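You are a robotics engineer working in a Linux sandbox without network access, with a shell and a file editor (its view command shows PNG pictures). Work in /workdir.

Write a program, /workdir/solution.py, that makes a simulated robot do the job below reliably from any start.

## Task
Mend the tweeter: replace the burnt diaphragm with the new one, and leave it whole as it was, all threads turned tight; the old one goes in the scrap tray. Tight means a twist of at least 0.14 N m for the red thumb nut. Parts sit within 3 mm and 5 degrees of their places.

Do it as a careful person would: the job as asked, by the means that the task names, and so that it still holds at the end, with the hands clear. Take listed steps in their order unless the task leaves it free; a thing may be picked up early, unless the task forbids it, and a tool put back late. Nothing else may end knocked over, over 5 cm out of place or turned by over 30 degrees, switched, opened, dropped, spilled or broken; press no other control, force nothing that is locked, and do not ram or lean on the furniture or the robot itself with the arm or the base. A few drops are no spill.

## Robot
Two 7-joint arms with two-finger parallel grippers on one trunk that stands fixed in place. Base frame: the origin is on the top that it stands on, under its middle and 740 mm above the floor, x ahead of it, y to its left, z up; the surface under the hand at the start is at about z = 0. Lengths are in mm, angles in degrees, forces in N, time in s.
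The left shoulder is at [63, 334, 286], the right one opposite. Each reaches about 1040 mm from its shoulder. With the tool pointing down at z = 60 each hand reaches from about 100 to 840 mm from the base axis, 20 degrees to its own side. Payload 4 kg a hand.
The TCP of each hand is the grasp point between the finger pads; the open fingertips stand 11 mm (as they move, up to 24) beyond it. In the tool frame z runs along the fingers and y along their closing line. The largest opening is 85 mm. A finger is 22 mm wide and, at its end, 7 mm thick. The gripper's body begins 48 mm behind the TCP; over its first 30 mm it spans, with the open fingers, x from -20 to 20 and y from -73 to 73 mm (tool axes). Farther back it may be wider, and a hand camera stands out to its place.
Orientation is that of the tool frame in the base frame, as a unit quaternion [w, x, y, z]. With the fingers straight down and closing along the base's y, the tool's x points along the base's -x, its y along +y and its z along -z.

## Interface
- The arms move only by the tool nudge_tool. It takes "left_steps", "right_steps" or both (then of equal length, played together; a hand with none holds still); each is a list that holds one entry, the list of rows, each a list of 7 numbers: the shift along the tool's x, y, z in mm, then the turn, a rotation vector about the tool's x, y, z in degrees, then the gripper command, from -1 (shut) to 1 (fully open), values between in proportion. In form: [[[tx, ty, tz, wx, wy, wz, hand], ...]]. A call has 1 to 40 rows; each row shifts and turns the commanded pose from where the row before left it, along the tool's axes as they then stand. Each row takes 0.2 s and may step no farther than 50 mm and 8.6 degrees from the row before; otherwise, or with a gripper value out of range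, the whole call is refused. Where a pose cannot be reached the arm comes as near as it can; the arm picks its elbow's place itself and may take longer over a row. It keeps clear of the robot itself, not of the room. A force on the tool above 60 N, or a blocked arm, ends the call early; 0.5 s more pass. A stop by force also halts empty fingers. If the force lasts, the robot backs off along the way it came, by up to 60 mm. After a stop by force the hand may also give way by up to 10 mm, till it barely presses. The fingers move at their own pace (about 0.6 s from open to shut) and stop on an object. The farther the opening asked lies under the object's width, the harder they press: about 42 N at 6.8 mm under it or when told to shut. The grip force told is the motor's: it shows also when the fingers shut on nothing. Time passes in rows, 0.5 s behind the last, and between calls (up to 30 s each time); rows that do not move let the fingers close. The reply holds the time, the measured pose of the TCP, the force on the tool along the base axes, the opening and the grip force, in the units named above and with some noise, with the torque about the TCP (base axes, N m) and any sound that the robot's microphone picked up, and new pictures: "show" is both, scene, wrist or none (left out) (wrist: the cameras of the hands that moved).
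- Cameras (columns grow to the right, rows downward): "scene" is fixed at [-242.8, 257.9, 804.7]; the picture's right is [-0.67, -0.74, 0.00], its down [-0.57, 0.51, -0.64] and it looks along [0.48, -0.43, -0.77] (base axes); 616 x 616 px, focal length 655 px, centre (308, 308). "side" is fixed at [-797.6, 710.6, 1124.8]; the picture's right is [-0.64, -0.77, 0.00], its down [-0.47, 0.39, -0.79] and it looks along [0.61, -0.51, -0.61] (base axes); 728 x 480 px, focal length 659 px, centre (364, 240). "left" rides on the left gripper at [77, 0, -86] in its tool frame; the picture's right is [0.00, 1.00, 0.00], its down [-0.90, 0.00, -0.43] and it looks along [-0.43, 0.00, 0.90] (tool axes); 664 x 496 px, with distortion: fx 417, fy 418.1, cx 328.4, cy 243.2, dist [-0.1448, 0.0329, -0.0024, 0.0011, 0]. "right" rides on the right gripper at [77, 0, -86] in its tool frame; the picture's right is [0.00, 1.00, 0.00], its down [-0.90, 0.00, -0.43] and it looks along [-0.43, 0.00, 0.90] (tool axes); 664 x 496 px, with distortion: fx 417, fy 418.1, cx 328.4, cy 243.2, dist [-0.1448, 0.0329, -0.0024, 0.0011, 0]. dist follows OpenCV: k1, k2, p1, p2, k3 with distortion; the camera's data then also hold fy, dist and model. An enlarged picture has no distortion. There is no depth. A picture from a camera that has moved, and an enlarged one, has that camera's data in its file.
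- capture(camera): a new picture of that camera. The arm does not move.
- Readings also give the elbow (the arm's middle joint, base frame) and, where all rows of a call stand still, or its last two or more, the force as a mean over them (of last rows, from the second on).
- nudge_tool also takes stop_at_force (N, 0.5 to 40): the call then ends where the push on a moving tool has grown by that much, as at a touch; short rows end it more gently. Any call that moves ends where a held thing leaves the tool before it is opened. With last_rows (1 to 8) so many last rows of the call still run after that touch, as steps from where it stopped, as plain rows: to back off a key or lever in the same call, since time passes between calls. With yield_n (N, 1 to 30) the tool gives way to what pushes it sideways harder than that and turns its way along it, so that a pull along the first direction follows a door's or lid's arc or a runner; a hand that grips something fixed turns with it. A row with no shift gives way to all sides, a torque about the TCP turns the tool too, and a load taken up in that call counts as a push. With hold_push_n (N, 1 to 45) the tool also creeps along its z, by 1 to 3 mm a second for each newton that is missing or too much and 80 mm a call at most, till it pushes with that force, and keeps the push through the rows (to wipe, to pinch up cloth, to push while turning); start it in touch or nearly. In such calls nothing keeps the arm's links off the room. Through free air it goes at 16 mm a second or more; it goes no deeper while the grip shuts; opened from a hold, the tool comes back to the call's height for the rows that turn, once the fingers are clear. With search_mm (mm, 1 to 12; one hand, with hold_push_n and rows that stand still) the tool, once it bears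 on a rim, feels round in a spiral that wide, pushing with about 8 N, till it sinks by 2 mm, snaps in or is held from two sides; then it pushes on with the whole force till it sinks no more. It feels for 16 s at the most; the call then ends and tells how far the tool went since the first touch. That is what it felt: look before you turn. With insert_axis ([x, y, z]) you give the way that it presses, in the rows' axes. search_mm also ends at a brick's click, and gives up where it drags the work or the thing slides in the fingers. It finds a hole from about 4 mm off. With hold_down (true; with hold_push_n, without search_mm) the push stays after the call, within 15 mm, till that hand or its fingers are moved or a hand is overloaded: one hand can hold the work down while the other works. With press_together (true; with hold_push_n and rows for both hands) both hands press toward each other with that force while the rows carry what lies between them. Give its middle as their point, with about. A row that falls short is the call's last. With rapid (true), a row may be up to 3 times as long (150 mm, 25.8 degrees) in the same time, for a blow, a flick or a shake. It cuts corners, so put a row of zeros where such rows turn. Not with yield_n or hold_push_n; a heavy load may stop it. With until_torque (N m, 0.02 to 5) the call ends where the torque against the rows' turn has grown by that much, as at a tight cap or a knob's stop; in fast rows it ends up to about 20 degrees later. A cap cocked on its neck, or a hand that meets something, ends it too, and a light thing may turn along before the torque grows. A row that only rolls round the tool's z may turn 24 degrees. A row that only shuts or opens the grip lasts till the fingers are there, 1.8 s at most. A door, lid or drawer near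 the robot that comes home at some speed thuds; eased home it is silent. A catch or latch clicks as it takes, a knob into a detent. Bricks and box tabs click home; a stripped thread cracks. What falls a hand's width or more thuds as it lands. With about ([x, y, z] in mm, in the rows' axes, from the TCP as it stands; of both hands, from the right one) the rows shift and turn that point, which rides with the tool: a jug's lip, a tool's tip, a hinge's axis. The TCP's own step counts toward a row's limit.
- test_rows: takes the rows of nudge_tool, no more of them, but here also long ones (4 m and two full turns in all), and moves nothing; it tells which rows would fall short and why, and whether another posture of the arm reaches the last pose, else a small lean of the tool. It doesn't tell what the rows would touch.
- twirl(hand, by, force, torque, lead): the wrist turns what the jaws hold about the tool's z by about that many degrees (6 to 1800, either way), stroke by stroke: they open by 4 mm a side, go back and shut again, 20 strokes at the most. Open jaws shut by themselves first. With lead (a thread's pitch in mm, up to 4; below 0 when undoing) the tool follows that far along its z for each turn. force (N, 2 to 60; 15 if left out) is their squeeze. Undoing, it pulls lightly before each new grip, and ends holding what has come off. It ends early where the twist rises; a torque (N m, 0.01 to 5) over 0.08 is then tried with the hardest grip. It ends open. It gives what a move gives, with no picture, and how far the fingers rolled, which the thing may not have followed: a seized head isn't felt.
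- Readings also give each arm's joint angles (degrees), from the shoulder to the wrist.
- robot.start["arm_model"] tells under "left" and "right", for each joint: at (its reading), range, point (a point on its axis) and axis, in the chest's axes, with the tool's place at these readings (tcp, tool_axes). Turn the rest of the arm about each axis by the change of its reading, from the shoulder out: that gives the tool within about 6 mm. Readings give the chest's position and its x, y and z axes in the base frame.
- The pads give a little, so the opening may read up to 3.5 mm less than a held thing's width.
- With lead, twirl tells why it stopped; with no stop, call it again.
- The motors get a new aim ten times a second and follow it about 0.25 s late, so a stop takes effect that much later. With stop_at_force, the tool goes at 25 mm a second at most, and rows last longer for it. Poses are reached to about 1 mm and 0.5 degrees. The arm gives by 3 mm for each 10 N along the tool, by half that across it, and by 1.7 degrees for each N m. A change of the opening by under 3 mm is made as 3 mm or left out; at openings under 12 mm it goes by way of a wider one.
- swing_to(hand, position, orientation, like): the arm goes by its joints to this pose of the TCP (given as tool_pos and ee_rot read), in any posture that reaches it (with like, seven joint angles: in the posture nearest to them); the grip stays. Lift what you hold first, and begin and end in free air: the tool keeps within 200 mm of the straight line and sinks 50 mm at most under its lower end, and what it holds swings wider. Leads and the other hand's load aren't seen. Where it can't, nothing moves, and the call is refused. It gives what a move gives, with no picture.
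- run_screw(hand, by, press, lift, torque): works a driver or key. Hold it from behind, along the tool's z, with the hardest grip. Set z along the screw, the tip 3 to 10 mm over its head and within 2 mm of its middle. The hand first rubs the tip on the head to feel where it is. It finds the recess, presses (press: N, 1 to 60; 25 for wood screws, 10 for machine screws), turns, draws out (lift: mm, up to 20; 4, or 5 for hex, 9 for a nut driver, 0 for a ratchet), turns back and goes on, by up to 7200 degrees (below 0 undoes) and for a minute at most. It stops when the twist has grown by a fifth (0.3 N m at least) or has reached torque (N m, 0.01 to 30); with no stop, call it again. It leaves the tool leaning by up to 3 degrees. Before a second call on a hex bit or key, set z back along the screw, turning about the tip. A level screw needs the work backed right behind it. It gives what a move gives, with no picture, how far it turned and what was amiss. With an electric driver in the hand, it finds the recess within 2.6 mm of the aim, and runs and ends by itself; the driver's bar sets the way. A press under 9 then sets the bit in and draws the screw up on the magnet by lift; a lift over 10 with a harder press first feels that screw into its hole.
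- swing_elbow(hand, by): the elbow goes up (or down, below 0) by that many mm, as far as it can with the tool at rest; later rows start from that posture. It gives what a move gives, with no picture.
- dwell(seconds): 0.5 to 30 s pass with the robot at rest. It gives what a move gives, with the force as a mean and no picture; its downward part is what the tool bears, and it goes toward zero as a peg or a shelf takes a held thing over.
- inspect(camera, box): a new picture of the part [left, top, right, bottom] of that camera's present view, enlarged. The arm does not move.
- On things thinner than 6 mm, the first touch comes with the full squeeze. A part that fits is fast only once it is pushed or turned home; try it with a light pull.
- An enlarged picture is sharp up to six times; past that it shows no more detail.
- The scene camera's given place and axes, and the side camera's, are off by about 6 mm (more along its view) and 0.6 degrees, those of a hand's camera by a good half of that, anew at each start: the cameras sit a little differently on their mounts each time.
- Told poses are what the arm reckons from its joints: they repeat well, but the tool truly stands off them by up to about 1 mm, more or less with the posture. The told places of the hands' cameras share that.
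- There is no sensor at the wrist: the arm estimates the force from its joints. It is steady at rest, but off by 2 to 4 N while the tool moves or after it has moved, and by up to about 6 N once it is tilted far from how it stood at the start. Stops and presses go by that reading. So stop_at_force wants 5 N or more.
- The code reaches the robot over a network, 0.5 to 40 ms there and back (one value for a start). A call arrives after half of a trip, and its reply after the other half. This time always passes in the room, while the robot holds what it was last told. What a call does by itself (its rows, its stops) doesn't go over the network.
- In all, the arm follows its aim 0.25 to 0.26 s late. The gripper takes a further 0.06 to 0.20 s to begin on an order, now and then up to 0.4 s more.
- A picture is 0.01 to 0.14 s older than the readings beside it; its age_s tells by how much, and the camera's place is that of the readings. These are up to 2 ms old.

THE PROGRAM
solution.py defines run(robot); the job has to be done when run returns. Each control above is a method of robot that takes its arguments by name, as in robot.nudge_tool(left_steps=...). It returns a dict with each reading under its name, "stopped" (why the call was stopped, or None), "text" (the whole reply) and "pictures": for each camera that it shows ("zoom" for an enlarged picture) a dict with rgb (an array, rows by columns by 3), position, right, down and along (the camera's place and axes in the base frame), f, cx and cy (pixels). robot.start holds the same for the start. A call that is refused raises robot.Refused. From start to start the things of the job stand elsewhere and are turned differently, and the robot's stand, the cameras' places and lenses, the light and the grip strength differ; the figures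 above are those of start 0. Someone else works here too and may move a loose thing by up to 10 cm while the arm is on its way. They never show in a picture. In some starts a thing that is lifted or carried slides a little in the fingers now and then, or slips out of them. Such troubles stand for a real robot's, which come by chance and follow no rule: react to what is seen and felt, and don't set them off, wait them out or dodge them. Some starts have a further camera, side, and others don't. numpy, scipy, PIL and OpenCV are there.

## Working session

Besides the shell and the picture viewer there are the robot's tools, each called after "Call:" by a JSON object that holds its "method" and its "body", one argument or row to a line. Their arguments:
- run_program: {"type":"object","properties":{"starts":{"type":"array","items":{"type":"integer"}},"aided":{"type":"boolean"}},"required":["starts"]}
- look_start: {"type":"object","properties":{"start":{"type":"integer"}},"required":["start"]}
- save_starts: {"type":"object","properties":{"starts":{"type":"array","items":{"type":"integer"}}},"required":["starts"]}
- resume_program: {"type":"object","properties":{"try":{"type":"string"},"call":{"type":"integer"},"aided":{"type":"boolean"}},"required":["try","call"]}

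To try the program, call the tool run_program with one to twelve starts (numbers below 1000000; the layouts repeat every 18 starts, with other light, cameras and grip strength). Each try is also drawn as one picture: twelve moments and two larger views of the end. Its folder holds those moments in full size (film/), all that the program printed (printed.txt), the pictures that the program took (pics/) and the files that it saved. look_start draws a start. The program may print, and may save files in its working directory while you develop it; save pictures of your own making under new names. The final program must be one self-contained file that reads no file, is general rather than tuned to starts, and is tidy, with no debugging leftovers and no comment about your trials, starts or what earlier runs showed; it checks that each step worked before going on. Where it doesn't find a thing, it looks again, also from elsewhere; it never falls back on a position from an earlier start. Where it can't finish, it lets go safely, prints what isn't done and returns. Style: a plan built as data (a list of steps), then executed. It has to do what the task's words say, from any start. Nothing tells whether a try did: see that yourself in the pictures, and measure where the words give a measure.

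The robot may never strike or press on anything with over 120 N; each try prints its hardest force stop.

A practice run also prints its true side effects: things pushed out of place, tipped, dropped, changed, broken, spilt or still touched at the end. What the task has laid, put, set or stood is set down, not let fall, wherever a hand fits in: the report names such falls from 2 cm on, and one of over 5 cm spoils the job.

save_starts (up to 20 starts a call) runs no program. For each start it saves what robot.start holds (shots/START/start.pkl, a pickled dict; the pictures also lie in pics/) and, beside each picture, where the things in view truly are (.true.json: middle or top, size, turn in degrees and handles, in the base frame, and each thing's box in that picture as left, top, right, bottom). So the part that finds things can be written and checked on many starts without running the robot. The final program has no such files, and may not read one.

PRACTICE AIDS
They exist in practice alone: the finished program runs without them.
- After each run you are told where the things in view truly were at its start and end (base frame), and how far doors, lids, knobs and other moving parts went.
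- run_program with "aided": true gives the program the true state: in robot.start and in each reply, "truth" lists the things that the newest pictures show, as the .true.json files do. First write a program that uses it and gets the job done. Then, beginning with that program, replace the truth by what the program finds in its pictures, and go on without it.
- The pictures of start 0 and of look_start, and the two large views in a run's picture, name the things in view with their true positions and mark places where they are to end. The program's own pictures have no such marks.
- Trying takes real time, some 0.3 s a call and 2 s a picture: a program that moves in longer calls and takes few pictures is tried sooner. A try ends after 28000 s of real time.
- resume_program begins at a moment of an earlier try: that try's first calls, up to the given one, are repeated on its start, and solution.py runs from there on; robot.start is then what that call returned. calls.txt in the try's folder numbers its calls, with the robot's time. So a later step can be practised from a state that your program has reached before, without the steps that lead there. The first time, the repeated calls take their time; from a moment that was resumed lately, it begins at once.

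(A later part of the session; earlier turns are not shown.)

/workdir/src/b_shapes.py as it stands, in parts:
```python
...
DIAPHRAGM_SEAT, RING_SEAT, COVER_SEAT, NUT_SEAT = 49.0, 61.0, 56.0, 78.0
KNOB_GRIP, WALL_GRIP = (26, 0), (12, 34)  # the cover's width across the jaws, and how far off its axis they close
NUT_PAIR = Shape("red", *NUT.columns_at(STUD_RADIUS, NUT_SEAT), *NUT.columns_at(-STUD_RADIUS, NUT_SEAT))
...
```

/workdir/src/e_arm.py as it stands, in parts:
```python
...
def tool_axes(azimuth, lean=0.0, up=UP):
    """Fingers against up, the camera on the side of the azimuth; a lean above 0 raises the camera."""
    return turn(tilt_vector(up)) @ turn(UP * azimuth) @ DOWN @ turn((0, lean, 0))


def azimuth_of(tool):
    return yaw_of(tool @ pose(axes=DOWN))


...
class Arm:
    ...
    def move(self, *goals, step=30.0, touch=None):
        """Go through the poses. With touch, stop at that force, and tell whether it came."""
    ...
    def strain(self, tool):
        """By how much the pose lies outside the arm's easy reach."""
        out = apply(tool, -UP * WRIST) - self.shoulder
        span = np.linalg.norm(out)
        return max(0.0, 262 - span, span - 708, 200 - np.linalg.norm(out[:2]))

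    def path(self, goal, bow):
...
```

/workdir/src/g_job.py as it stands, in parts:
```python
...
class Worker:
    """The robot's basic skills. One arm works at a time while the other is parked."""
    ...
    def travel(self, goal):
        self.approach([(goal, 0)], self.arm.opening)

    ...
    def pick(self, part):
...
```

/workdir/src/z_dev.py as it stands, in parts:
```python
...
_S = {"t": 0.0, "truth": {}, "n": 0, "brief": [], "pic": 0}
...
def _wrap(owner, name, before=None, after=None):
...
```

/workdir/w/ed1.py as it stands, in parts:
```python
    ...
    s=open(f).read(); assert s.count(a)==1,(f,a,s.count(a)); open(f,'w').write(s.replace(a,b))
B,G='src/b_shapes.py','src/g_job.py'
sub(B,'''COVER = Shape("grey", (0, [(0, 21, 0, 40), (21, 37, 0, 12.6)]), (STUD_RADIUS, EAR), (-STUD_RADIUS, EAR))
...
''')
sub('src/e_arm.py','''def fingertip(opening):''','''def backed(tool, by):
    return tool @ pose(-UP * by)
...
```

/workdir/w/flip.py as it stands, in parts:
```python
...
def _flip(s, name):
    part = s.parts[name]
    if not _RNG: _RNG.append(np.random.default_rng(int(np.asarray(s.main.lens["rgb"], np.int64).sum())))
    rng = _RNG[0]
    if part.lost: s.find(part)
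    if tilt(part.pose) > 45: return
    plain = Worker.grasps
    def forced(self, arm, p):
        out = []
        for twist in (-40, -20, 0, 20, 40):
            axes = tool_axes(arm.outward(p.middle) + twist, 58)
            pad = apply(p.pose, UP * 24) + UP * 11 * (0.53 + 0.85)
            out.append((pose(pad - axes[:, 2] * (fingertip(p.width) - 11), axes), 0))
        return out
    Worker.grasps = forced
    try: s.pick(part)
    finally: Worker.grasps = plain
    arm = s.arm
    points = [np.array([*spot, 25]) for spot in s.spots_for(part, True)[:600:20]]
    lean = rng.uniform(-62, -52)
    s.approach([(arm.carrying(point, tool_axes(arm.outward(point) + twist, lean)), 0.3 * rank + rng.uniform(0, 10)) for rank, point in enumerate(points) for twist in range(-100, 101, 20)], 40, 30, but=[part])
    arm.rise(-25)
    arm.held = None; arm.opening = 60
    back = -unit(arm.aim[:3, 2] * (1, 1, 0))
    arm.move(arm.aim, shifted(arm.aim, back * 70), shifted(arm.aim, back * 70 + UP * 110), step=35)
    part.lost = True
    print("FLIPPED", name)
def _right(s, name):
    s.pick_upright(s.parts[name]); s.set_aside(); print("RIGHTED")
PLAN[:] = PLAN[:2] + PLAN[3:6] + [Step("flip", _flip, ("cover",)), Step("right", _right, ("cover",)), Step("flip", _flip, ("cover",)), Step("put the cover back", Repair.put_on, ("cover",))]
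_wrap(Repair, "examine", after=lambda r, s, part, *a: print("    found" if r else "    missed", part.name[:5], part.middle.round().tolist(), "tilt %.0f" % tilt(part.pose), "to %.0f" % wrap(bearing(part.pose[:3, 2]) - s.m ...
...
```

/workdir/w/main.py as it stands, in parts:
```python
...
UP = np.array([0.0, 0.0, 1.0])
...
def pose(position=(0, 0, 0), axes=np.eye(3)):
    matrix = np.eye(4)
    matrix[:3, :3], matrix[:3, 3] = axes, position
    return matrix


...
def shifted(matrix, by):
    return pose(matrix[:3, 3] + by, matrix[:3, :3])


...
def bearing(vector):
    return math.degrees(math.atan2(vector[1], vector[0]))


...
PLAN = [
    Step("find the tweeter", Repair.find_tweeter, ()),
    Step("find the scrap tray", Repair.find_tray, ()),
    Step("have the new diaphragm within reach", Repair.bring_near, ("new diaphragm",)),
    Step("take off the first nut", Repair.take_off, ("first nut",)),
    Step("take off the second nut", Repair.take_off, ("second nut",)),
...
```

View /workdir/runs/029_start87/film.png

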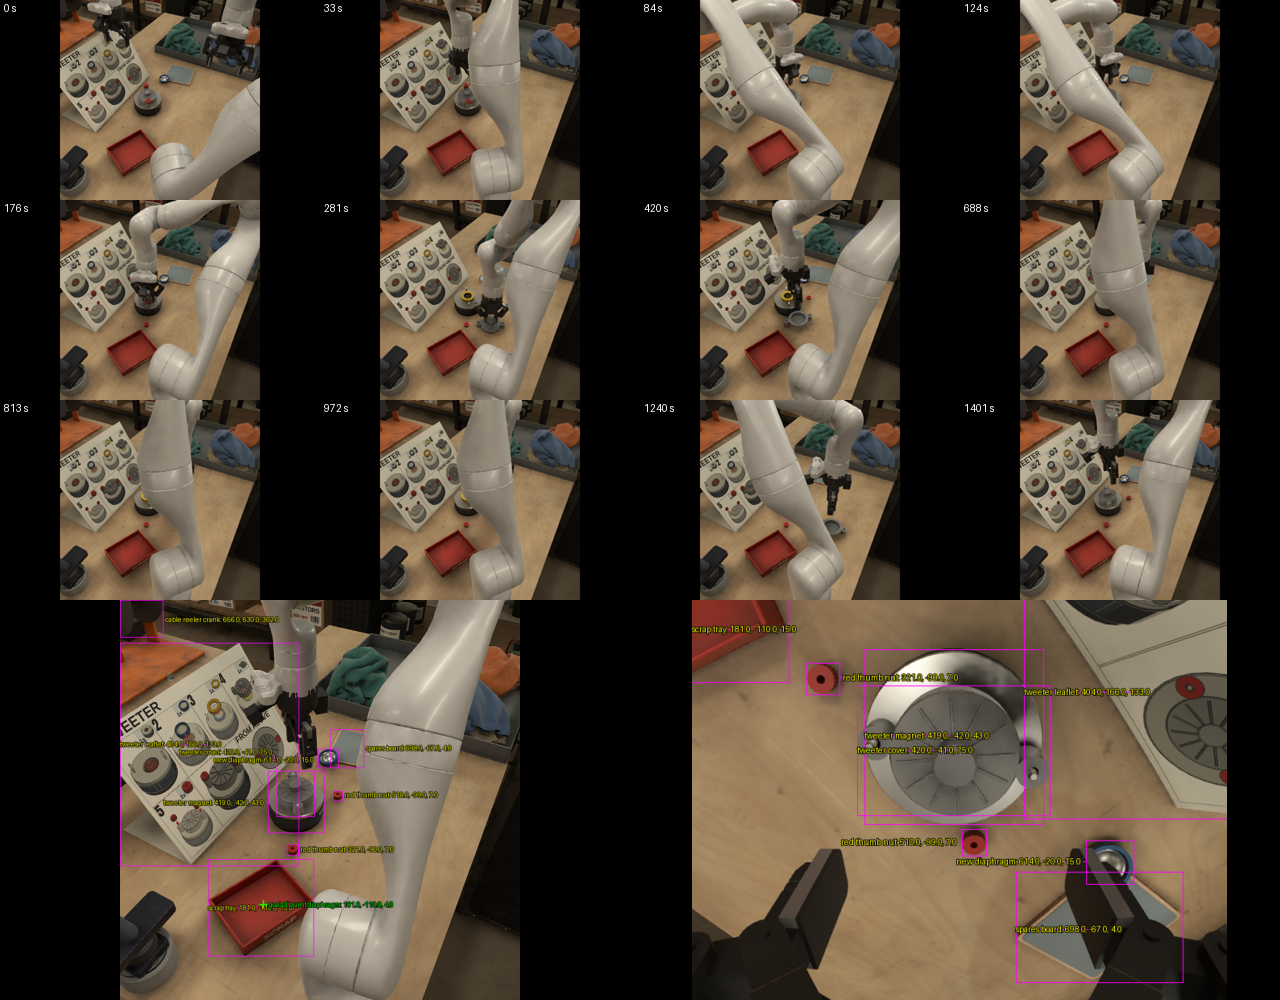

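```bash
cd /workdir; for s in 85 86 87 88 89 90; do echo $s $(grep "lying COVER" runs/029_start$s/log.txt | grep -o "match.*" | cut -c7- | sort | uniq -c | awk '{printf "%s×%s ",$2,$1}'); grep -m4 "refine COVER" runs/029_start$s/log.txt | grep -o "match.*" | tr '\n' ' '; echo; done; echo old; cat runs/02[456]*/log.txt | grep "lying COVER" | grep -o "tilt.*" | tr '\n' ';'; echo;  cat runs/026*/log.txt | grep "refine COVER" | grep -o "match.*" | cut -c7- | sort | tr '\n' ' '
```

```text
85 0.65×1 0.67×2 0.68×2 0.69×3 0.70×3 0.71×5 0.72×8 0.73×3 0.74×2
match 0.75 match 0.74 match 0.46 match 0.47 
86 0.64×1 0.65×1 0.67×1 0.68×5 0.69×7 0.70×8 0.71×6
match 0.82 match 0.71 match 0.33 match 0.31 
87 0.08×1 0.18×1 0.62×4 0.64×3 0.65×2 0.66×2 0.67×3 0.68×2 0.69×2 0.72×1 0.80×1
match 0.81 match 0.69 match 0.56 match 0.62 
88 0.67×1 0.68×1 0.69×2 0.70×4 0.71×7 0.72×6 0.74×8
match 0.83 match 0.73 match 0.46 match 0.39 
89 0.52×1 0.53×1 0.54×1 0.55×1 0.56×1 0.57×4 0.58×1 0.59×1 0.60×2 0.61×3 0.62×1 0.63×3 0.64×3 0.65×3 0.66×2 0.68×1
match 0.81 match 0.68 match 0.42 match 0.44 
90 0.55×4 0.56×3 0.57×8 0.58×6 0.59×6 0.60×1 0.61×1
match 0.74 match 0.62 match 0.34 match 0.34 
old
tilt 1.1 match 0.71;tilt 3.5 match 0.25;tilt 166.1 match 0.21;tilt 6.6 match 0.22;tilt 2.3 match 0.18;tilt 163.9 match 0.24;tilt 169.5 match 0.21;tilt 149.5 match 0.83;tilt 0.3 match 0.67;tilt 0.6 match 0.72;tilt 18.5 match 0.74;tilt 0.6 match 0.67;tilt 17.4 match 0.68;tilt 1.0 match 0.20;tilt 179.5 match 0.82;tilt 167.3 match 0.17;tilt 6.2 match 0.71;tilt 1.4 match 0.47;tilt 0.3 match 0.73;tilt 0.3 match 0.69;
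0.63 0.66 0.66 0.66 0.66 0.67 0.68 0.69 0.69 0.71 0.71 0.72 0.77 0.77 0.77 0.79 0.80 0.81 0.82 0.83 0.88 
```

```bash
cd /workdir; cat > w/ed2.py <<'E'
def sub(f,a,b):
    s=open(f).read(); assert s.count(a)==1,(f,a,s.count(a)); open(f,'w').write(s.replace(a,b))
sub('src/b_shapes.py','(26, 0), (12, 34)  # the cover\'s width across the jaws, and how far off its axis they close','(26, 0), (10.5, 34.5)  # the cover\'s width across the jaws, and their offset from its axis')
sub('src/e_arm.py','''        return max(0.0, 262 - span, span - 708, 200 - np.linalg.norm(out[:2]))
''','''        inward = self.sign * bearing(out) if out[2] < 0 else 0  # over a low wrist the elbow may swing to the trunk
        return max(0.0, 262 - span, span - 708, 200 - np.linalg.norm(out[:2]), inward - 45)
''')
sub('w/flip.py','''    Worker.grasps = forced
    try: s.pick(part)
    finally: Worker.grasps = plain
''','''    Worker.grasps = forced; s.measure = lambda p, **k: p.pose
    try: s.pick(part)
    finally: Worker.grasps = plain; del s.measure
''')
sub('w/flip.py','''    arm.move(arm.aim, shifted(arm.aim, back * 70), shifted(arm.aim, back * 70 + UP * 110), step=35)
    part.lost = True
''','''    part.lost = True
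    with contextlib.suppress(Trouble): arm.move(arm.aim, shifted(arm.aim, back * 55), step=35)
    with contextlib.suppress(Trouble): s.travel(pose(arm.aim[:3, 3] + back * 20 + UP * 130, tool_axes(azimuth_of(arm.aim), -15)))
''')
sub('w/flip.py','''PLAN[:] =''','''ATTEMPTS = 3
def _limit(*a, **k):
    if _S["t"] > 1000: raise RuntimeError("time")
_wrap(Repair, "reach_for", _limit); _wrap(Repair, "examine", _limit)
PLAN[:] =''')
E
python3 w/ed2.py; w/build w/flip.py; awk 'length > 120' src/[a-y]*.py
```

```text
1901 solution.py
```

Call:
{"method": "run_program", "body": {
  "starts": [85,86,88,89,90,91,92,93,94,95],
  "aided": true
}}

```text
start 85: the program ran to its end; ended at 634 s after 312 calls; force stops 0; side effects: none; picture: runs/030_start85/film.png
truly, at the start (base frame, mm): tweeter magnet middle [479.0, -47.0, 43.0], turned 31.0 degrees; new diaphragm middle [716.0, -148.0, 18.0], turned 58.0 degrees; tweeter cover middle [479.0, -47.0, 75.0], turned 31.0 degrees; red thumb nut middle [521.0, -22.0, 85.0], turned 31.0 degrees; red thumb nut middle [437.0, -72.0, 85.0], turned 31.0 degrees; scrap tray top [188.0, -107.0, 4.0], turned 3.0 degrees; tweeter leaflet middle [411.0, 202.0, 133.0], turned 16.0 degrees; spares board middle [670.0, -95.0, 4.0], turned 0.0 degrees; scrap tray middle [188.0, -107.0, 15.0], turned 3.0 degrees
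truly, at the end (base frame, mm): tweeter magnet middle [479.0, -47.0, 43.0], turned 31.0 degrees; new diaphragm middle [716.0, -148.0, 18.0], turned 58.0 degrees; tweeter cover middle [480.0, -47.0, 75.0], turned 30.0 degrees; red thumb nut middle [573.0, 11.0, 7.0], turned 108.0 degrees; red thumb nut middle [383.0, -106.0, 7.0], turned 110.0 degrees; scrap tray top [188.0, -107.0, 4.0], turned 3.0 degrees; spares board middle [670.0, -95.0, 4.0], turned 0.0 degrees; cable reeler supply drum middle [220.0, 630.0, 290.0], turned to 0.0 degrees (shut 0.0, open 360.0); tweeter leaflet middle [411.0, 202.0, 133.0], turned 16.0 degrees; scrap tray middle [188.0, -107.0, 15.0], turned 3.0 degrees; cable reeler crank middle [656.0, 630.0, 302.0], turned to 0.0 degrees (shut 0.0, open 360.0)
truly, parts that move: cable reeler supply drum turns from 0 (shut) to 360 (open) degrees: 0 at the start, 0 to 0 on the way, 0 at the end; cable reeler crank turns from 0 (shut) to 360 (open) degrees: 0 at the start, 0 to 0 on the way, 0 at the end
303 FLIPPED cover
309     found cover [423.0, -225.0, 41.0] tilt 90 to 12 
364     found cover [449.0, -223.0, 18.0] tilt 0 to -15 
407 RIGHTED
429 FLIPPED cover
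435     missed cover [447.0, -242.0, 70.0] tilt 112 to 0 
464     found cover [488.0, -306.0, 19.0] tilt 180 to -131 
499     wall gap 11.6
521     found cover [556.0, -251.0, 40.0] tilt 90 to 21 
574     found cover [447.0, -224.0, 18.0] tilt 0 to -15 
634 The tweeter is mended.
sim 634 wall 1659 cpu 175 calls 312

start 86: the program ran to its end; ended at 403 s after 196 calls; force stops 0; side effects: none; picture: runs/030_start86/film.png
truly, at the start (base frame, mm): tweeter magnet middle [177.0, -23.0, 43.0], turned -97.0 degrees; new diaphragm middle [286.0, -308.0, 18.0], turned 113.0 degrees; tweeter cover middle [177.0, -23.0, 75.0], turned -97.0 degrees; red thumb nut middle [171.0, -72.0, 85.0], turned -97.0 degrees; red thumb nut middle [183.0, 25.0, 85.0], turned -97.0 degrees; scrap tray top [251.0, 144.0, 4.0], turned -92.0 degrees; tweeter leaflet middle [520.0, -73.0, 133.0], turned -80.0 degrees; scrap tray middle [251.0, 144.0, 15.0], turned -92.0 degrees; spares board middle [280.0, -358.0, 4.0], turned -85.0 degrees
truly, at the end (base frame, mm): tweeter magnet middle [177.0, -24.0, 43.0], turned -97.0 degrees; new diaphragm middle [286.0, -308.0, 18.0], turned 113.0 degrees; clamp ring middle [177.0, -24.0, 67.0], turned -97.0 degrees; tweeter cover middle [301.0, -110.0, 19.0], turned -133.0 degrees; red thumb nut middle [231.0, -135.0, 7.0], turned -11.0 degrees; red thumb nut middle [177.0, -126.0, 7.0], turned -23.0 degrees; burnt diaphragm middle [177.0, -24.0, 59.0], turned -97.0 degrees; scrap tray top [251.0, 144.0, 4.0], turned -92.0 degrees; tweeter leaflet middle [520.0, -73.0, 133.0], turned -80.0 degrees; spares board middle [280.0, -358.0, 4.0], turned -85.0 degrees; scrap tray middle [251.0, 144.0, 15.0], turned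 -92.0 degrees; blue shorts middle [103.0, -593.0, 90.0], its own corners (two of the hem, then the upper outer ends) [[123.0, -549.0, 67.0], [-26.0, -567.0, 25.0], [-7.0, -662.0, 33.0], [136.0, -669.0, 24.0]], the middle of its top edge [35.0, -605.0, 40.0], 18% lying open; teal t-shirt middle [381.0, -582.0, 48.0], its own corners (two of the hem, then the upper outer ends) [[373.0, -488.0, 7.0], [400.0, -592.0, 6.0], [252.0, -501.0, 16.0], [440.0, -513.0, 5.0]], the middle of its top edge [349.0, -692.0, 9.0], 12% lying open; beige shorts middle [101.0, -583.0, 30.0], its own corners (two of the hem, then the upper outer ends) [[109.0, -538.0, 5.0], [-22.0, -548.0, 5.0], [-20.0, -652.0, 9.0], [129.0, -677.0, 6.0]], the middle of its top edge [23.0, -604.0, 5.0], 18% lying open
291   the left arm finds no way there
311     found cover [338.0, -170.0, 18.0] tilt 0 to 61 
348   the left arm finds no way there
367     found cover [339.0, -171.0, 18.0] tilt 0 to 61 
401   the jaws did not close on the cover
403 Not done: flip; right; flip; put the cover back.
sim 403 wall 1133 cpu 69 calls 196

start 88: the program ran to its end; ended at 725 s after 697 calls; force stops 0; side effects: none; picture: runs/030_start88/film.png
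truly, at the start (base frame, mm): tweeter magnet middle [205.0, -34.0, 43.0], turned -123.0 degrees; new diaphragm middle [320.0, -255.0, 18.0], turned 53.0 degrees; tweeter cover middle [205.0, -34.0, 75.0], turned -123.0 degrees; red thumb nut middle [178.0, -75.0, 85.0], turned -123.0 degrees; red thumb nut middle [231.0, 8.0, 85.0], turned -123.0 degrees; scrap tray top [265.0, 170.0, 4.0], turned -92.0 degrees; tweeter leaflet middle [533.0, -101.0, 133.0], turned -73.0 degrees; scrap tray middle [265.0, 170.0, 15.0], turned -92.0 degrees; spares board middle [252.0, -284.0, 4.0], turned -102.0 degrees
truly, at the end (base frame, mm): tweeter magnet middle [204.0, -33.0, 43.0], turned -123.0 degrees; new diaphragm middle [320.0, -255.0, 18.0], turned 53.0 degrees; clamp ring middle [204.0, -33.0, 67.0], turned -123.0 degrees; tweeter cover middle [204.0, -34.0, 75.0], turned -123.0 degrees; red thumb nut middle [231.0, -132.0, 7.0], turned -51.0 degrees; red thumb nut middle [177.0, -132.0, 7.0], turned -62.0 degrees; burnt diaphragm middle [204.0, -33.0, 59.0], turned -123.0 degrees; scrap tray top [265.0, 170.0, 4.0], turned -92.0 degrees; scrap tray middle [265.0, 170.0, 15.0], turned -92.0 degrees; spares board middle [252.0, -284.0, 4.0], turned -102.0 degrees; tweeter leaflet middle [533.0, -101.0, 133.0], turned -73.0 degrees; blue shorts middle [103.0, -593.0, 90.0], its own corners (two of the hem, then the upper outer ends) [[123.0, -549.0, 67.0], [-26.0, -567.0, 25.0], [-7.0, -662.0, 33.0], [136.0, -669.0, 24.0]], the middle of its top edge [35.0, -605.0, 40.0], 18% lying open; beige shorts middle [100.0, -584.0, 30.0], its own corners (two of the hem, then the upper outer ends) [[109.0, -538.0, 5.0], [-23.0, -548.0, 5.0], [-20.0, -652.0, 9.0], [129.0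, -677.0, 6.0]], the middle of its top edge [23.0, -604.0, 5.0], 18% lying open; teal t-shirt middle [380.0, -582.0, 48.0], its own corners (two of the hem, then the upper outer ends) [[372.0, -488.0, 7.0], [400.0, -592.0, 6.0], [251.0, -501.0, 16.0], [440.0, -513.0, 5.0]], the middle of its top edge [348.0, -692.0, 9.0], 12% lying open
293     spots cover margin 24 6 [[339.0, -98.0]]
303 FLIPPED cover
330   the left arm did not get there: out of reach
341     found cover [311.0, -118.0, 19.0] tilt 180 to 49 
375     wall gap 11.7
376     spots cover margin 24 6 [[339.0, -98.0]]
398     found cover [338.0, -97.0, 40.0] tilt 90 to -39 
429     spots cover margin 24 6 [[339.0, -98.0]]
451     found cover [338.0, -97.0, 18.0] tilt 0 to 57 
492 RIGHTED
503     spots cover margin 24 6 [[339.0, -98.0]]
518 FLIPPED cover
527     found cover [316.0, -123.0, 35.0] tilt 0 to 60 
552   the jaws did not close on the cover
563     found cover [316.0, -123.0, 20.0] tilt 180 to 113 
596     wall gap 11.7
596     spots cover margin 24 6 [[339.0, -98.0]]
618     found cover [338.0, -98.0, 40.0] tilt 90 to -39 
648     spots cover margin 24 6 [[339.0, -98.0]]
670     found cover [337.0, -97.0, 18.0] tilt 0 to 57 
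725 The tweeter is mended.
sim 725 wall 2064 cpu 215 calls 697

start 89: the program ran to its end; ended at 364 s after 170 calls; force stops 0; side effects: none; picture: runs/030_start89/film.png
truly, at the start (base frame, mm): tweeter magnet middle [423.0, -222.0, 43.0], turned -34.0 degrees; new diaphragm middle [638.0, -52.0, 18.0], turned 48.0 degrees; tweeter cover middle [423.0, -222.0, 75.0], turned -34.0 degrees; red thumb nut middle [463.0, -249.0, 85.0], turned -34.0 degrees; red thumb nut middle [382.0, -194.0, 85.0], turned -34.0 degrees; scrap tray top [232.0, -82.0, 4.0], turned -5.0 degrees; tweeter leaflet middle [459.0, 172.0, 133.0], turned 14.0 degrees; scrap tray middle [232.0, -82.0, 15.0], turned -5.0 degrees; spares board middle [680.0, -98.0, 4.0], turned -5.0 degrees
truly, at the end (base frame, mm): tweeter magnet middle [423.0, -221.0, 43.0], turned -34.0 degrees; new diaphragm middle [638.0, -52.0, 18.0], turned 48.0 degrees; clamp ring middle [423.0, -222.0, 67.0], turned -34.0 degrees; tweeter cover middle [456.0, -80.0, 19.0], turned -57.0 degrees; red thumb nut middle [529.0, -206.0, 7.0], turned 50.0 degrees; red thumb nut middle [519.0, -260.0, 7.0], turned 26.0 degrees; burnt diaphragm middle [423.0, -222.0, 59.0], turned -34.0 degrees; scrap tray top [232.0, -82.0, 4.0], turned -5.0 degrees; scrap tray middle [232.0, -82.0, 15.0], turned -5.0 degrees; spares board middle [680.0, -98.0, 4.0], turned -5.0 degrees; tweeter leaflet middle [459.0, 172.0, 133.0], turned 14.0 degrees; cable reeler supply drum middle [220.0, 630.0, 290.0], turned to 0.0 degrees (shut 0.0, open 360.0); cable reeler crank middle [656.0, 630.0, 302.0], turned to 0.0 degrees (shut 0.0, open 360.0)
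truly, parts that move: cable reeler supply drum turns from 0 (shut) to 360 (open) degrees: 0 at the start, 0 to 0 on the way, 0 at the end; cable reeler crank turns from 0 (shut) to 360 (open) degrees: 0 at the start, 0 to 0 on the way, 0 at the end
276   the fingers met something on their way to the cover
287     found cover [456.0, -79.0, 18.0] tilt 0 to -32 
320   the fingers met something on their way to the cover
330     found cover [455.0, -79.0, 18.0] tilt 0 to -32 
362   the fingers met something on their way to the cover
364 Not done: flip; right; flip; put the cover back.
sim 364 wall 1043 cpu 68 calls 170

start 90: the program ran to its end; ended at 400 s after 1359 calls; force stops 0; side effects: none; picture: runs/030_start90/film.png
truly, at the start (base frame, mm): tweeter magnet middle [172.0, -103.0, 43.0], turned -114.0 degrees; new diaphragm middle [213.0, -371.0, 18.0], turned -137.0 degrees; tweeter cover middle [172.0, -103.0, 75.0], turned -114.0 degrees; red thumb nut middle [153.0, -147.0, 85.0], turned -114.0 degrees; red thumb nut middle [192.0, -58.0, 85.0], turned -114.0 degrees; scrap tray top [205.0, 139.0, 4.0], turned -117.0 degrees; tweeter leaflet middle [476.0, -6.0, 133.0], turned -78.0 degrees; teal t-shirt middle [381.0, -582.0, 48.0], its own corners (two of the hem, then the upper outer ends) [[373.0, -488.0, 7.0], [400.0, -592.0, 6.0], [252.0, -501.0, 16.0], [440.0, -513.0, 5.0]], the middle of its top edge [349.0, -692.0, 9.0], 12% lying open; spares board middle [230.0, -302.0, 4.0], turned -80.0 degrees; scrap tray middle [205.0, 139.0, 15.0], turned -117.0 degrees; blue shorts middle [103.0, -593.0, 90.0], its own corners (two of the hem, then the upper outer ends) [[123.0, -549.0, 67.0], [-26.0, -567.0, 25.0],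 [-7.0, -662.0, 33.0], [136.0, -669.0, 24.0]], the middle of its top edge [35.0, -605.0, 40.0], 18% lying open; beige shorts middle [101.0, -583.0, 30.0], its own corners (two of the hem, then the upper outer ends) [[109.0, -538.0, 5.0], [-22.0, -548.0, 5.0], [-20.0, -652.0, 9.0], [129.0, -677.0, 6.0]], the middle of its top edge [23.0, -604.0, 5.0], 18% lying open
truly, at the end (base frame, mm): tweeter magnet middle [172.0, -103.0, 43.0], turned -114.0 degrees; new diaphragm middle [213.0, -371.0, 18.0], turned -137.0 degrees; clamp ring middle [172.0, -103.0, 67.0], turned -114.0 degrees; tweeter cover middle [352.0, -82.0, 19.0], turned 107.0 degrees; red thumb nut middle [230.0, 2.0, 7.0], turned -17.0 degrees; red thumb nut middle [231.0, -198.0, 7.0], turned -35.0 degrees; burnt diaphragm middle [172.0, -103.0, 59.0], turned -114.0 degrees; scrap tray top [205.0, 139.0, 4.0], turned -117.0 degrees; spares board middle [230.0, -302.0, 4.0], turned -80.0 degrees; tweeter leaflet middle [477.0, -5.0, 133.0], turned -78.0 degrees; scrap tray middle [205.0, 139.0, 15.0], turned -117.0 degrees; blue shorts middle [103.0, -593.0, 90.0], its own corners (two of the hem, then the upper outer ends) [[123.0, -549.0, 67.0], [-26.0, -567.0, 25.0], [-7.0, -662.0, 33.0], [136.0, -669.0, 24.0]], the middle of its top edge [35.0, -605.0, 40.0], 18% lying open; teal t-shirt middle [381.0, -582.0, 48.0], its own corners (two of the hem, then the upper outer ends) [[373.0, -488.0, 7.0], [400.0, -592.0, 6.0], [252.0, -501.0, 16.0], [440.0, -513.0, 5.0]], the middle of its top edge [349.0, -692.0, 9.0], 12% lying open; beige shorts middle [101.0, -583.0, 30.0], its own corners (two of the hem, then the upper outer ends) [[109.0, -538.0, 5.0], [-22.0, -548.0, 5.0], [-20.0, -652.0, 9.0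], [129.0, -677.0, 6.0]], the middle of its top edge [23.0, -604.0, 5.0], 18% lying open
286     spots cover margin 24 12 [[321.0, -143.0]]
297 FLIPPED cover
326   the left arm did not get there: out of reach
328   the left arm did not get there: out of reach
329   the left arm did not get there: out of reach
331   the left arm did not get there: out of reach
332   the left arm did not get there: out of reach
360   the left arm did not get there: out of reach
361   the left arm did not get there: out of reach
363   the left arm did not get there: out of reach
364   the left arm did not get there: out of reach
366   the left arm did not get there: out of reach
394   the left arm did not get there: out of reach
395   the left arm did not get there: out of reach
397   the left arm did not get there: out of reach
398   the left arm did not get there: out of reach
400   the left arm did not get there: out of reach
400 Not done: right; flip; put the cover back.
sim 400 wall 1634 cpu 81 calls 1359

start 91: the program ran to its end; ended at 500 s after 243 calls; force stops 0; side effects: none; picture: runs/030_start91/film.png
truly, at the start (base frame, mm): tweeter magnet middle [371.0, -168.0, 43.0], turned -30.0 degrees; new diaphragm middle [605.0, -74.0, 18.0], turned -95.0 degrees; tweeter cover middle [371.0, -168.0, 75.0], turned -30.0 degrees; red thumb nut middle [414.0, -192.0, 85.0], turned -30.0 degrees; red thumb nut middle [329.0, -143.0, 85.0], turned -30.0 degrees; scrap tray top [136.0, -124.0, 4.0], turned -17.0 degrees; tweeter leaflet middle [355.0, 141.0, 133.0], turned 15.0 degrees; spares board middle [574.0, -109.0, 4.0], turned -3.0 degrees
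truly, at the end (base frame, mm): tweeter magnet middle [371.0, -169.0, 43.0], turned -31.0 degrees; new diaphragm middle [605.0, -74.0, 18.0], turned -95.0 degrees; clamp ring middle [371.0, -169.0, 67.0], turned -31.0 degrees; tweeter cover middle [412.0, -315.0, 19.0], turned -87.0 degrees; red thumb nut middle [465.0, -134.0, 7.0], turned 43.0 degrees; red thumb nut middle [402.0, -70.0, 7.0], turned 64.0 degrees; burnt diaphragm middle [371.0, -169.0, 59.0], turned -31.0 degrees; scrap tray top [136.0, -124.0, 4.0], turned -17.0 degrees; spares board middle [574.0, -109.0, 4.0], turned -3.0 degrees; scrap tray middle [136.0, -124.0, 15.0], turned -17.0 degrees; tweeter leaflet middle [355.0, 141.0, 133.0], turned 15.0 degrees
truly, parts that move: cable reeler supply drum turns from 0 (shut) to 360 (open) degrees: 0 at the start, 0 to 0 on the way, 0 at the end; cable reeler crank turns from 0 (shut) to 360 (open) degrees: 0 at the start, 0 to 0 on the way, 0 at the end
314   the fingers met something on their way to the cover
340     found cover [411.0, -316.0, 18.0] tilt 0 to -2 
410   the fingers met something on their way to the cover
434     found cover [412.0, -316.0, 18.0] tilt 0 to -2 
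498   the fingers met something on their way to the cover
500 Not done: flip; right; flip; put the cover back.
sim 500 wall 1335 cpu 88 calls 243

start 92: the program ran to its end; ended at 459 s after 219 calls; force stops 0; side effects: none; picture: runs/030_start92/film.png
truly, at the start (base frame, mm): tweeter magnet middle [396.0, -60.0, 43.0], turned -59.0 degrees; new diaphragm middle [635.0, -45.0, 18.0], turned 85.0 degrees; tweeter cover middle [396.0, -60.0, 75.0], turned -59.0 degrees; red thumb nut middle [422.0, -102.0, 85.0], turned -59.0 degrees; red thumb nut middle [370.0, -18.0, 85.0], turned -59.0 degrees; scrap tray top [176.0, -116.0, 4.0], turned -20.0 degrees; tweeter leaflet middle [449.0, 158.0, 133.0], turned -4.0 degrees; spares board middle [688.0, -59.0, 4.0], turned 0.0 degrees; scrap tray middle [176.0, -116.0, 15.0], turned -20.0 degrees
truly, at the end (base frame, mm): tweeter magnet middle [396.0, -60.0, 43.0], turned -58.0 degrees; new diaphragm middle [635.0, -45.0, 18.0], turned 85.0 degrees; clamp ring middle [396.0, -60.0, 67.0], turned -58.0 degrees; tweeter cover middle [378.0, -206.0, 19.0], turned -68.0 degrees; red thumb nut middle [484.0, -125.0, 7.0], turned -7.0 degrees; red thumb nut middle [503.0, -53.0, 7.0], turned 7.0 degrees; burnt diaphragm middle [396.0, -60.0, 59.0], turned -58.0 degrees; scrap tray top [176.0, -116.0, 4.0], turned -20.0 degrees; scrap tray middle [176.0, -116.0, 15.0], turned -20.0 degrees; tweeter leaflet middle [449.0, 158.0, 133.0], turned -4.0 degrees; spares board middle [688.0, -59.0, 4.0], turned 0.0 degrees
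truly, parts that move: cable reeler supply drum turns from 0 (shut) to 360 (open) degrees: 0 at the start, 0 to 0 on the way, 0 at the end; cable reeler crank turns from 0 (shut) to 360 (open) degrees: 0 at the start, 0 to 0 on the way, 0 at the end
317   the fingers met something on their way to the cover
340     found cover [377.0, -208.0, 18.0] tilt 0 to -21 
390   the fingers met something on their way to the cover
412     found cover [377.0, -207.0, 18.0] tilt 0 to -21 
457   the fingers met something on their way to the cover
459 Not done: flip; right; flip; put the cover back.
sim 459 wall 1263 cpu 79 calls 219

start 93: the program ran to its end; ended at 743 s after 298 calls; force stops 0; side effects: none; picture: runs/030_start93/film.png
truly, at the start (base frame, mm): tweeter magnet middle [409.0, -186.0, 43.0], turned 9.0 degrees; new diaphragm middle [568.0, -106.0, 18.0], turned -143.0 degrees; tweeter cover middle [409.0, -186.0, 75.0], turned 9.0 degrees; red thumb nut middle [458.0, -179.0, 85.0], turned 9.0 degrees; red thumb nut middle [361.0, -194.0, 85.0], turned 9.0 degrees; scrap tray top [146.0, -101.0, 4.0], turned 10.0 degrees; tweeter leaflet middle [338.0, 136.0, 133.0], turned 1.0 degrees; spares board middle [623.0, -132.0, 4.0], turned 5.0 degrees
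truly, at the end (base frame, mm): tweeter magnet middle [410.0, -187.0, 43.0], turned 9.0 degrees; new diaphragm middle [568.0, -106.0, 18.0], turned -143.0 degrees; clamp ring middle [410.0, -187.0, 67.0], turned 9.0 degrees; tweeter cover middle [481.0, -314.0, 19.0], turned -88.0 degrees; red thumb nut middle [511.0, -226.0, 7.0], turned 82.0 degrees; red thumb nut middle [305.0, -171.0, 7.0], turned 100.0 degrees; burnt diaphragm middle [410.0, -187.0, 59.0], turned 9.0 degrees; scrap tray top [146.0, -101.0, 4.0], turned 10.0 degrees; spares board middle [623.0, -132.0, 4.0], turned 5.0 degrees; scrap tray middle [146.0, -101.0, 15.0], turned 10.0 degrees; beige shorts middle [884.0, -250.0, 30.0], its own corners (two of the hem, then the upper outer ends) [[838.0, -241.0, 5.0], [848.0, -373.0, 5.0], [952.0, -370.0, 9.0], [977.0, -221.0, 6.0]], the middle of its top edge [904.0, -327.0, 5.0], 18% lying open; blue shorts middle [893.0, -247.0, 90.0], its own corners (two of the hem, then the upper outer ends) [[849.0, -227.0, 67.0], [867.0, -376.0, 25.0], [962.0, -357.0, 33.0], [969.0, -214.0, 24.0]], the middle of its top edge [905.0, -315.0, 40.0], 18% lying open
truly, parts that move: flight case left latch turns from 0 (shut) to 70 (open) degrees: 0 at the start, 0 to 0 on the way, 0 at the end
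298 FLIPPED cover
306     missed cover [564.0, -323.0, 70.0] tilt 111 to 80 
336     found cover [648.0, -303.0, 19.0] tilt 180 to 43 
366     wall gap 11.5
390     missed cover [564.0, -323.0, 41.0] tilt 90 to -40 
419     missed cover [564.0, -323.0, 41.0] tilt 90 to -40 
446     missed cover [564.0, -323.0, 41.0] tilt 90 to -40 
473     missed cover [564.0, -323.0, 41.0] tilt 90 to -40 
498     missed cover [564.0, -323.0, 41.0] tilt 90 to -40 
535     found cover [565.0, -323.0, 39.0] tilt 90 to -38 
568     found cover [565.0, -324.0, 39.0] tilt 90 to -38 
617     found cover [627.0, -314.0, 18.0] tilt 0 to -2 
656 RIGHTED
664   the fingers met something on their way to the cover
674     found cover [482.0, -315.0, 18.0] tilt 0 to -2 
703   the fingers met something on their way to the cover
713     found cover [482.0, -314.0, 18.0] tilt 0 to -2 
741   the fingers met something on their way to the cover
743 Not done: flip; put the cover back.
sim 743 wall 2121 cpu 278 calls 298

start 94: the program ran to its end; ended at 414 s after 218 calls; force stops 0; side effects: none; picture: runs/030_start94/film.png
truly, at the start (base frame, mm): tweeter magnet middle [212.0, -113.0, 43.0], turned -36.0 degrees; new diaphragm middle [309.0, -390.0, 18.0], turned -112.0 degrees; tweeter cover middle [212.0, -113.0, 75.0], turned -36.0 degrees; red thumb nut middle [252.0, -142.0, 85.0], turned -36.0 degrees; red thumb nut middle [173.0, -84.0, 85.0], turned -36.0 degrees; scrap tray top [267.0, 125.0, 4.0], turned -104.0 degrees; tweeter leaflet middle [522.0, -132.0, 133.0], turned -90.0 degrees; teal t-shirt middle [380.0, -582.0, 48.0], its own corners (two of the hem, then the upper outer ends) [[372.0, -488.0, 7.0], [400.0, -592.0, 6.0], [251.0, -501.0, 16.0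], [440.0, -513.0, 5.0]], the middle of its top edge [348.0, -692.0, 9.0], 12% lying open; spares board middle [277.0, -361.0, 4.0], turned -70.0 degrees; scrap tray middle [267.0, 125.0, 15.0], turned -104.0 degrees
truly, at the end (base frame, mm): tweeter magnet middle [212.0, -113.0, 43.0], turned -36.0 degrees; new diaphragm middle [309.0, -390.0, 18.0], turned -112.0 degrees; clamp ring middle [212.0, -113.0, 67.0], turned -36.0 degrees; tweeter cover middle [340.0, -187.0, 19.0], turned 28.0 degrees; red thumb nut middle [260.0, -9.0, 7.0], turned 53.0 degrees; red thumb nut middle [250.0, -215.0, 7.0], turned 47.0 degrees; burnt diaphragm middle [212.0, -113.0, 59.0], turned -36.0 degrees; scrap tray top [267.0, 125.0, 4.0], turned -104.0 degrees; tweeter leaflet middle [522.0, -132.0, 133.0], turned -90.0 degrees; spares board middle [277.0, -361.0, 4.0], turned -70.0 degrees; scrap tray middle [267.0, 125.0, 15.0], turned -104.0 degrees; blue shorts middle [103.0, -593.0, 90.0], its own corners (two of the hem, then the upper outer ends) [[123.0, -549.0, 67.0], [-26.0, -567.0, 25.0], [-7.0, -662.0, 33.0], [136.0, -669.0, 24.0]], the middle of its top edge [35.0, -605.0, 40.0], 18% lying open; teal t-shirt middle [380.0, -582.0, 48.0], its own corners (two of the hem, then the upper outer ends) [[372.0, -488.0, 7.0], [400.0, -592.0, 6.0], [251.0, -501.0, 16.0], [440.0, -513.0, 5.0]], the middle of its top edge [348.0, -692.0, 9.0], 12% lying open; beige shorts middle [100.0, -584.0, 30.0], its own corners (two of the hem, then the upper outer ends) [[109.0, -538.0, 5.0], [-23.0, -548.0, 5.0], [-20.0, -652.0, 9.0], [129.0, -677.0, 6.0]], the middle of its top edge [23.0, -604.0, 5.0], 18% lying open
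292     spots cover margin 24 4 [[339.0, -188.0]]
292   the left arm finds no way there
295     spots cover margin 24 4 [[339.0, -188.0]]
312     found cover [340.0, -191.0, 18.0] tilt 0 to 62 
349     spots cover margin 24 4 [[339.0, -188.0]]
349   the left arm finds no way there
351     spots cover margin 24 4 [[339.0, -188.0]]
369     found cover [339.0, -189.0, 18.0] tilt 0 to 62 
404     spots cover margin 24 4 [[339.0, -188.0]]
404   the left arm finds no way there
406     spots cover margin 24 4 [[339.0, -188.0]]
414 Not done: flip; right; flip; put the cover back.
sim 414 wall 1135 cpu 70 calls 218

start 95: the program ran to its end; ended at 696 s after 306 calls; force stops 0; side effects: none; picture: runs/030_start95/film.png
truly, at the start (base frame, mm): tweeter magnet middle [457.0, -64.0, 43.0], turned -73.0 degrees; new diaphragm middle [660.0, -24.0, 15.0], turned 118.0 degrees; tweeter cover middle [457.0, -64.0, 75.0], turned -73.0 degrees; red thumb nut middle [472.0, -111.0, 85.0], turned -73.0 degrees; red thumb nut middle [442.0, -17.0, 85.0], turned -73.0 degrees; scrap tray top [167.0, -122.0, 4.0], turned -29.0 degrees; tweeter leaflet middle [367.0, 190.0, 133.0], turned -7.0 degrees; spares board middle [654.0, -109.0, 4.0], turned 9.0 degrees; scrap tray middle [167.0, -122.0, 15.0], turned -29.0 degrees
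truly, at the end (base frame, mm): tweeter magnet middle [457.0, -64.0, 43.0], turned -72.0 degrees; new diaphragm middle [660.0, -24.0, 15.0], turned 118.0 degrees; tweeter cover middle [458.0, -64.0, 75.0], turned -72.0 degrees; red thumb nut middle [412.0, -161.0, 7.0], turned 9.0 degrees; red thumb nut middle [349.0, -88.0, 7.0], turned 10.0 degrees; scrap tray top [167.0, -122.0, 4.0], turned -29.0 degrees; cable reeler supply drum middle [220.0, 630.0, 290.0], turned to 0.0 degrees (shut 0.0, open 360.0); tweeter leaflet middle [367.0, 190.0, 133.0], turned -7.0 degrees; spares board middle [654.0, -109.0, 4.0], turned 9.0 degrees; scrap tray middle [167.0, -122.0, 15.0], turned -29.0 degrees; cable reeler crank middle [656.0, 630.0, 302.0], turned to 0.0 degrees (shut 0.0, open 360.0)
truly, parts that move: cable reeler supply drum turns from 0 (shut) to 360 (open) degrees: 0 at the start, 0 to 0 on the way, 0 at the end; cable reeler crank turns from 0 (shut) to 360 (open) degrees: 0 at the start, 0 to 0 on the way, 0 at the end
306 FLIPPED cover
313     missed cover [430.0, -278.0, 68.0] tilt 119 to 40 
343     found cover [465.0, -328.0, 40.0] tilt 90 to 54 
378     found cover [465.0, -329.0, 40.0] tilt 90 to 55 
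427     found cover [502.0, -231.0, 18.0] tilt 0 to -13 
470 RIGHTED
491 FLIPPED cover
497     missed cover [429.0, -278.0, 70.0] tilt 114 to 0 
527     found cover [445.0, -347.0, 20.0] tilt 180 to -128 
560     wall gap 11.7
584     found cover [548.0, -284.0, 39.0] tilt 89 to -21 
636     found cover [528.0, -252.0, 18.0] tilt 0 to -10 
696 The tweeter is mended.
sim 696 wall 1840 cpu 210 calls 306
```

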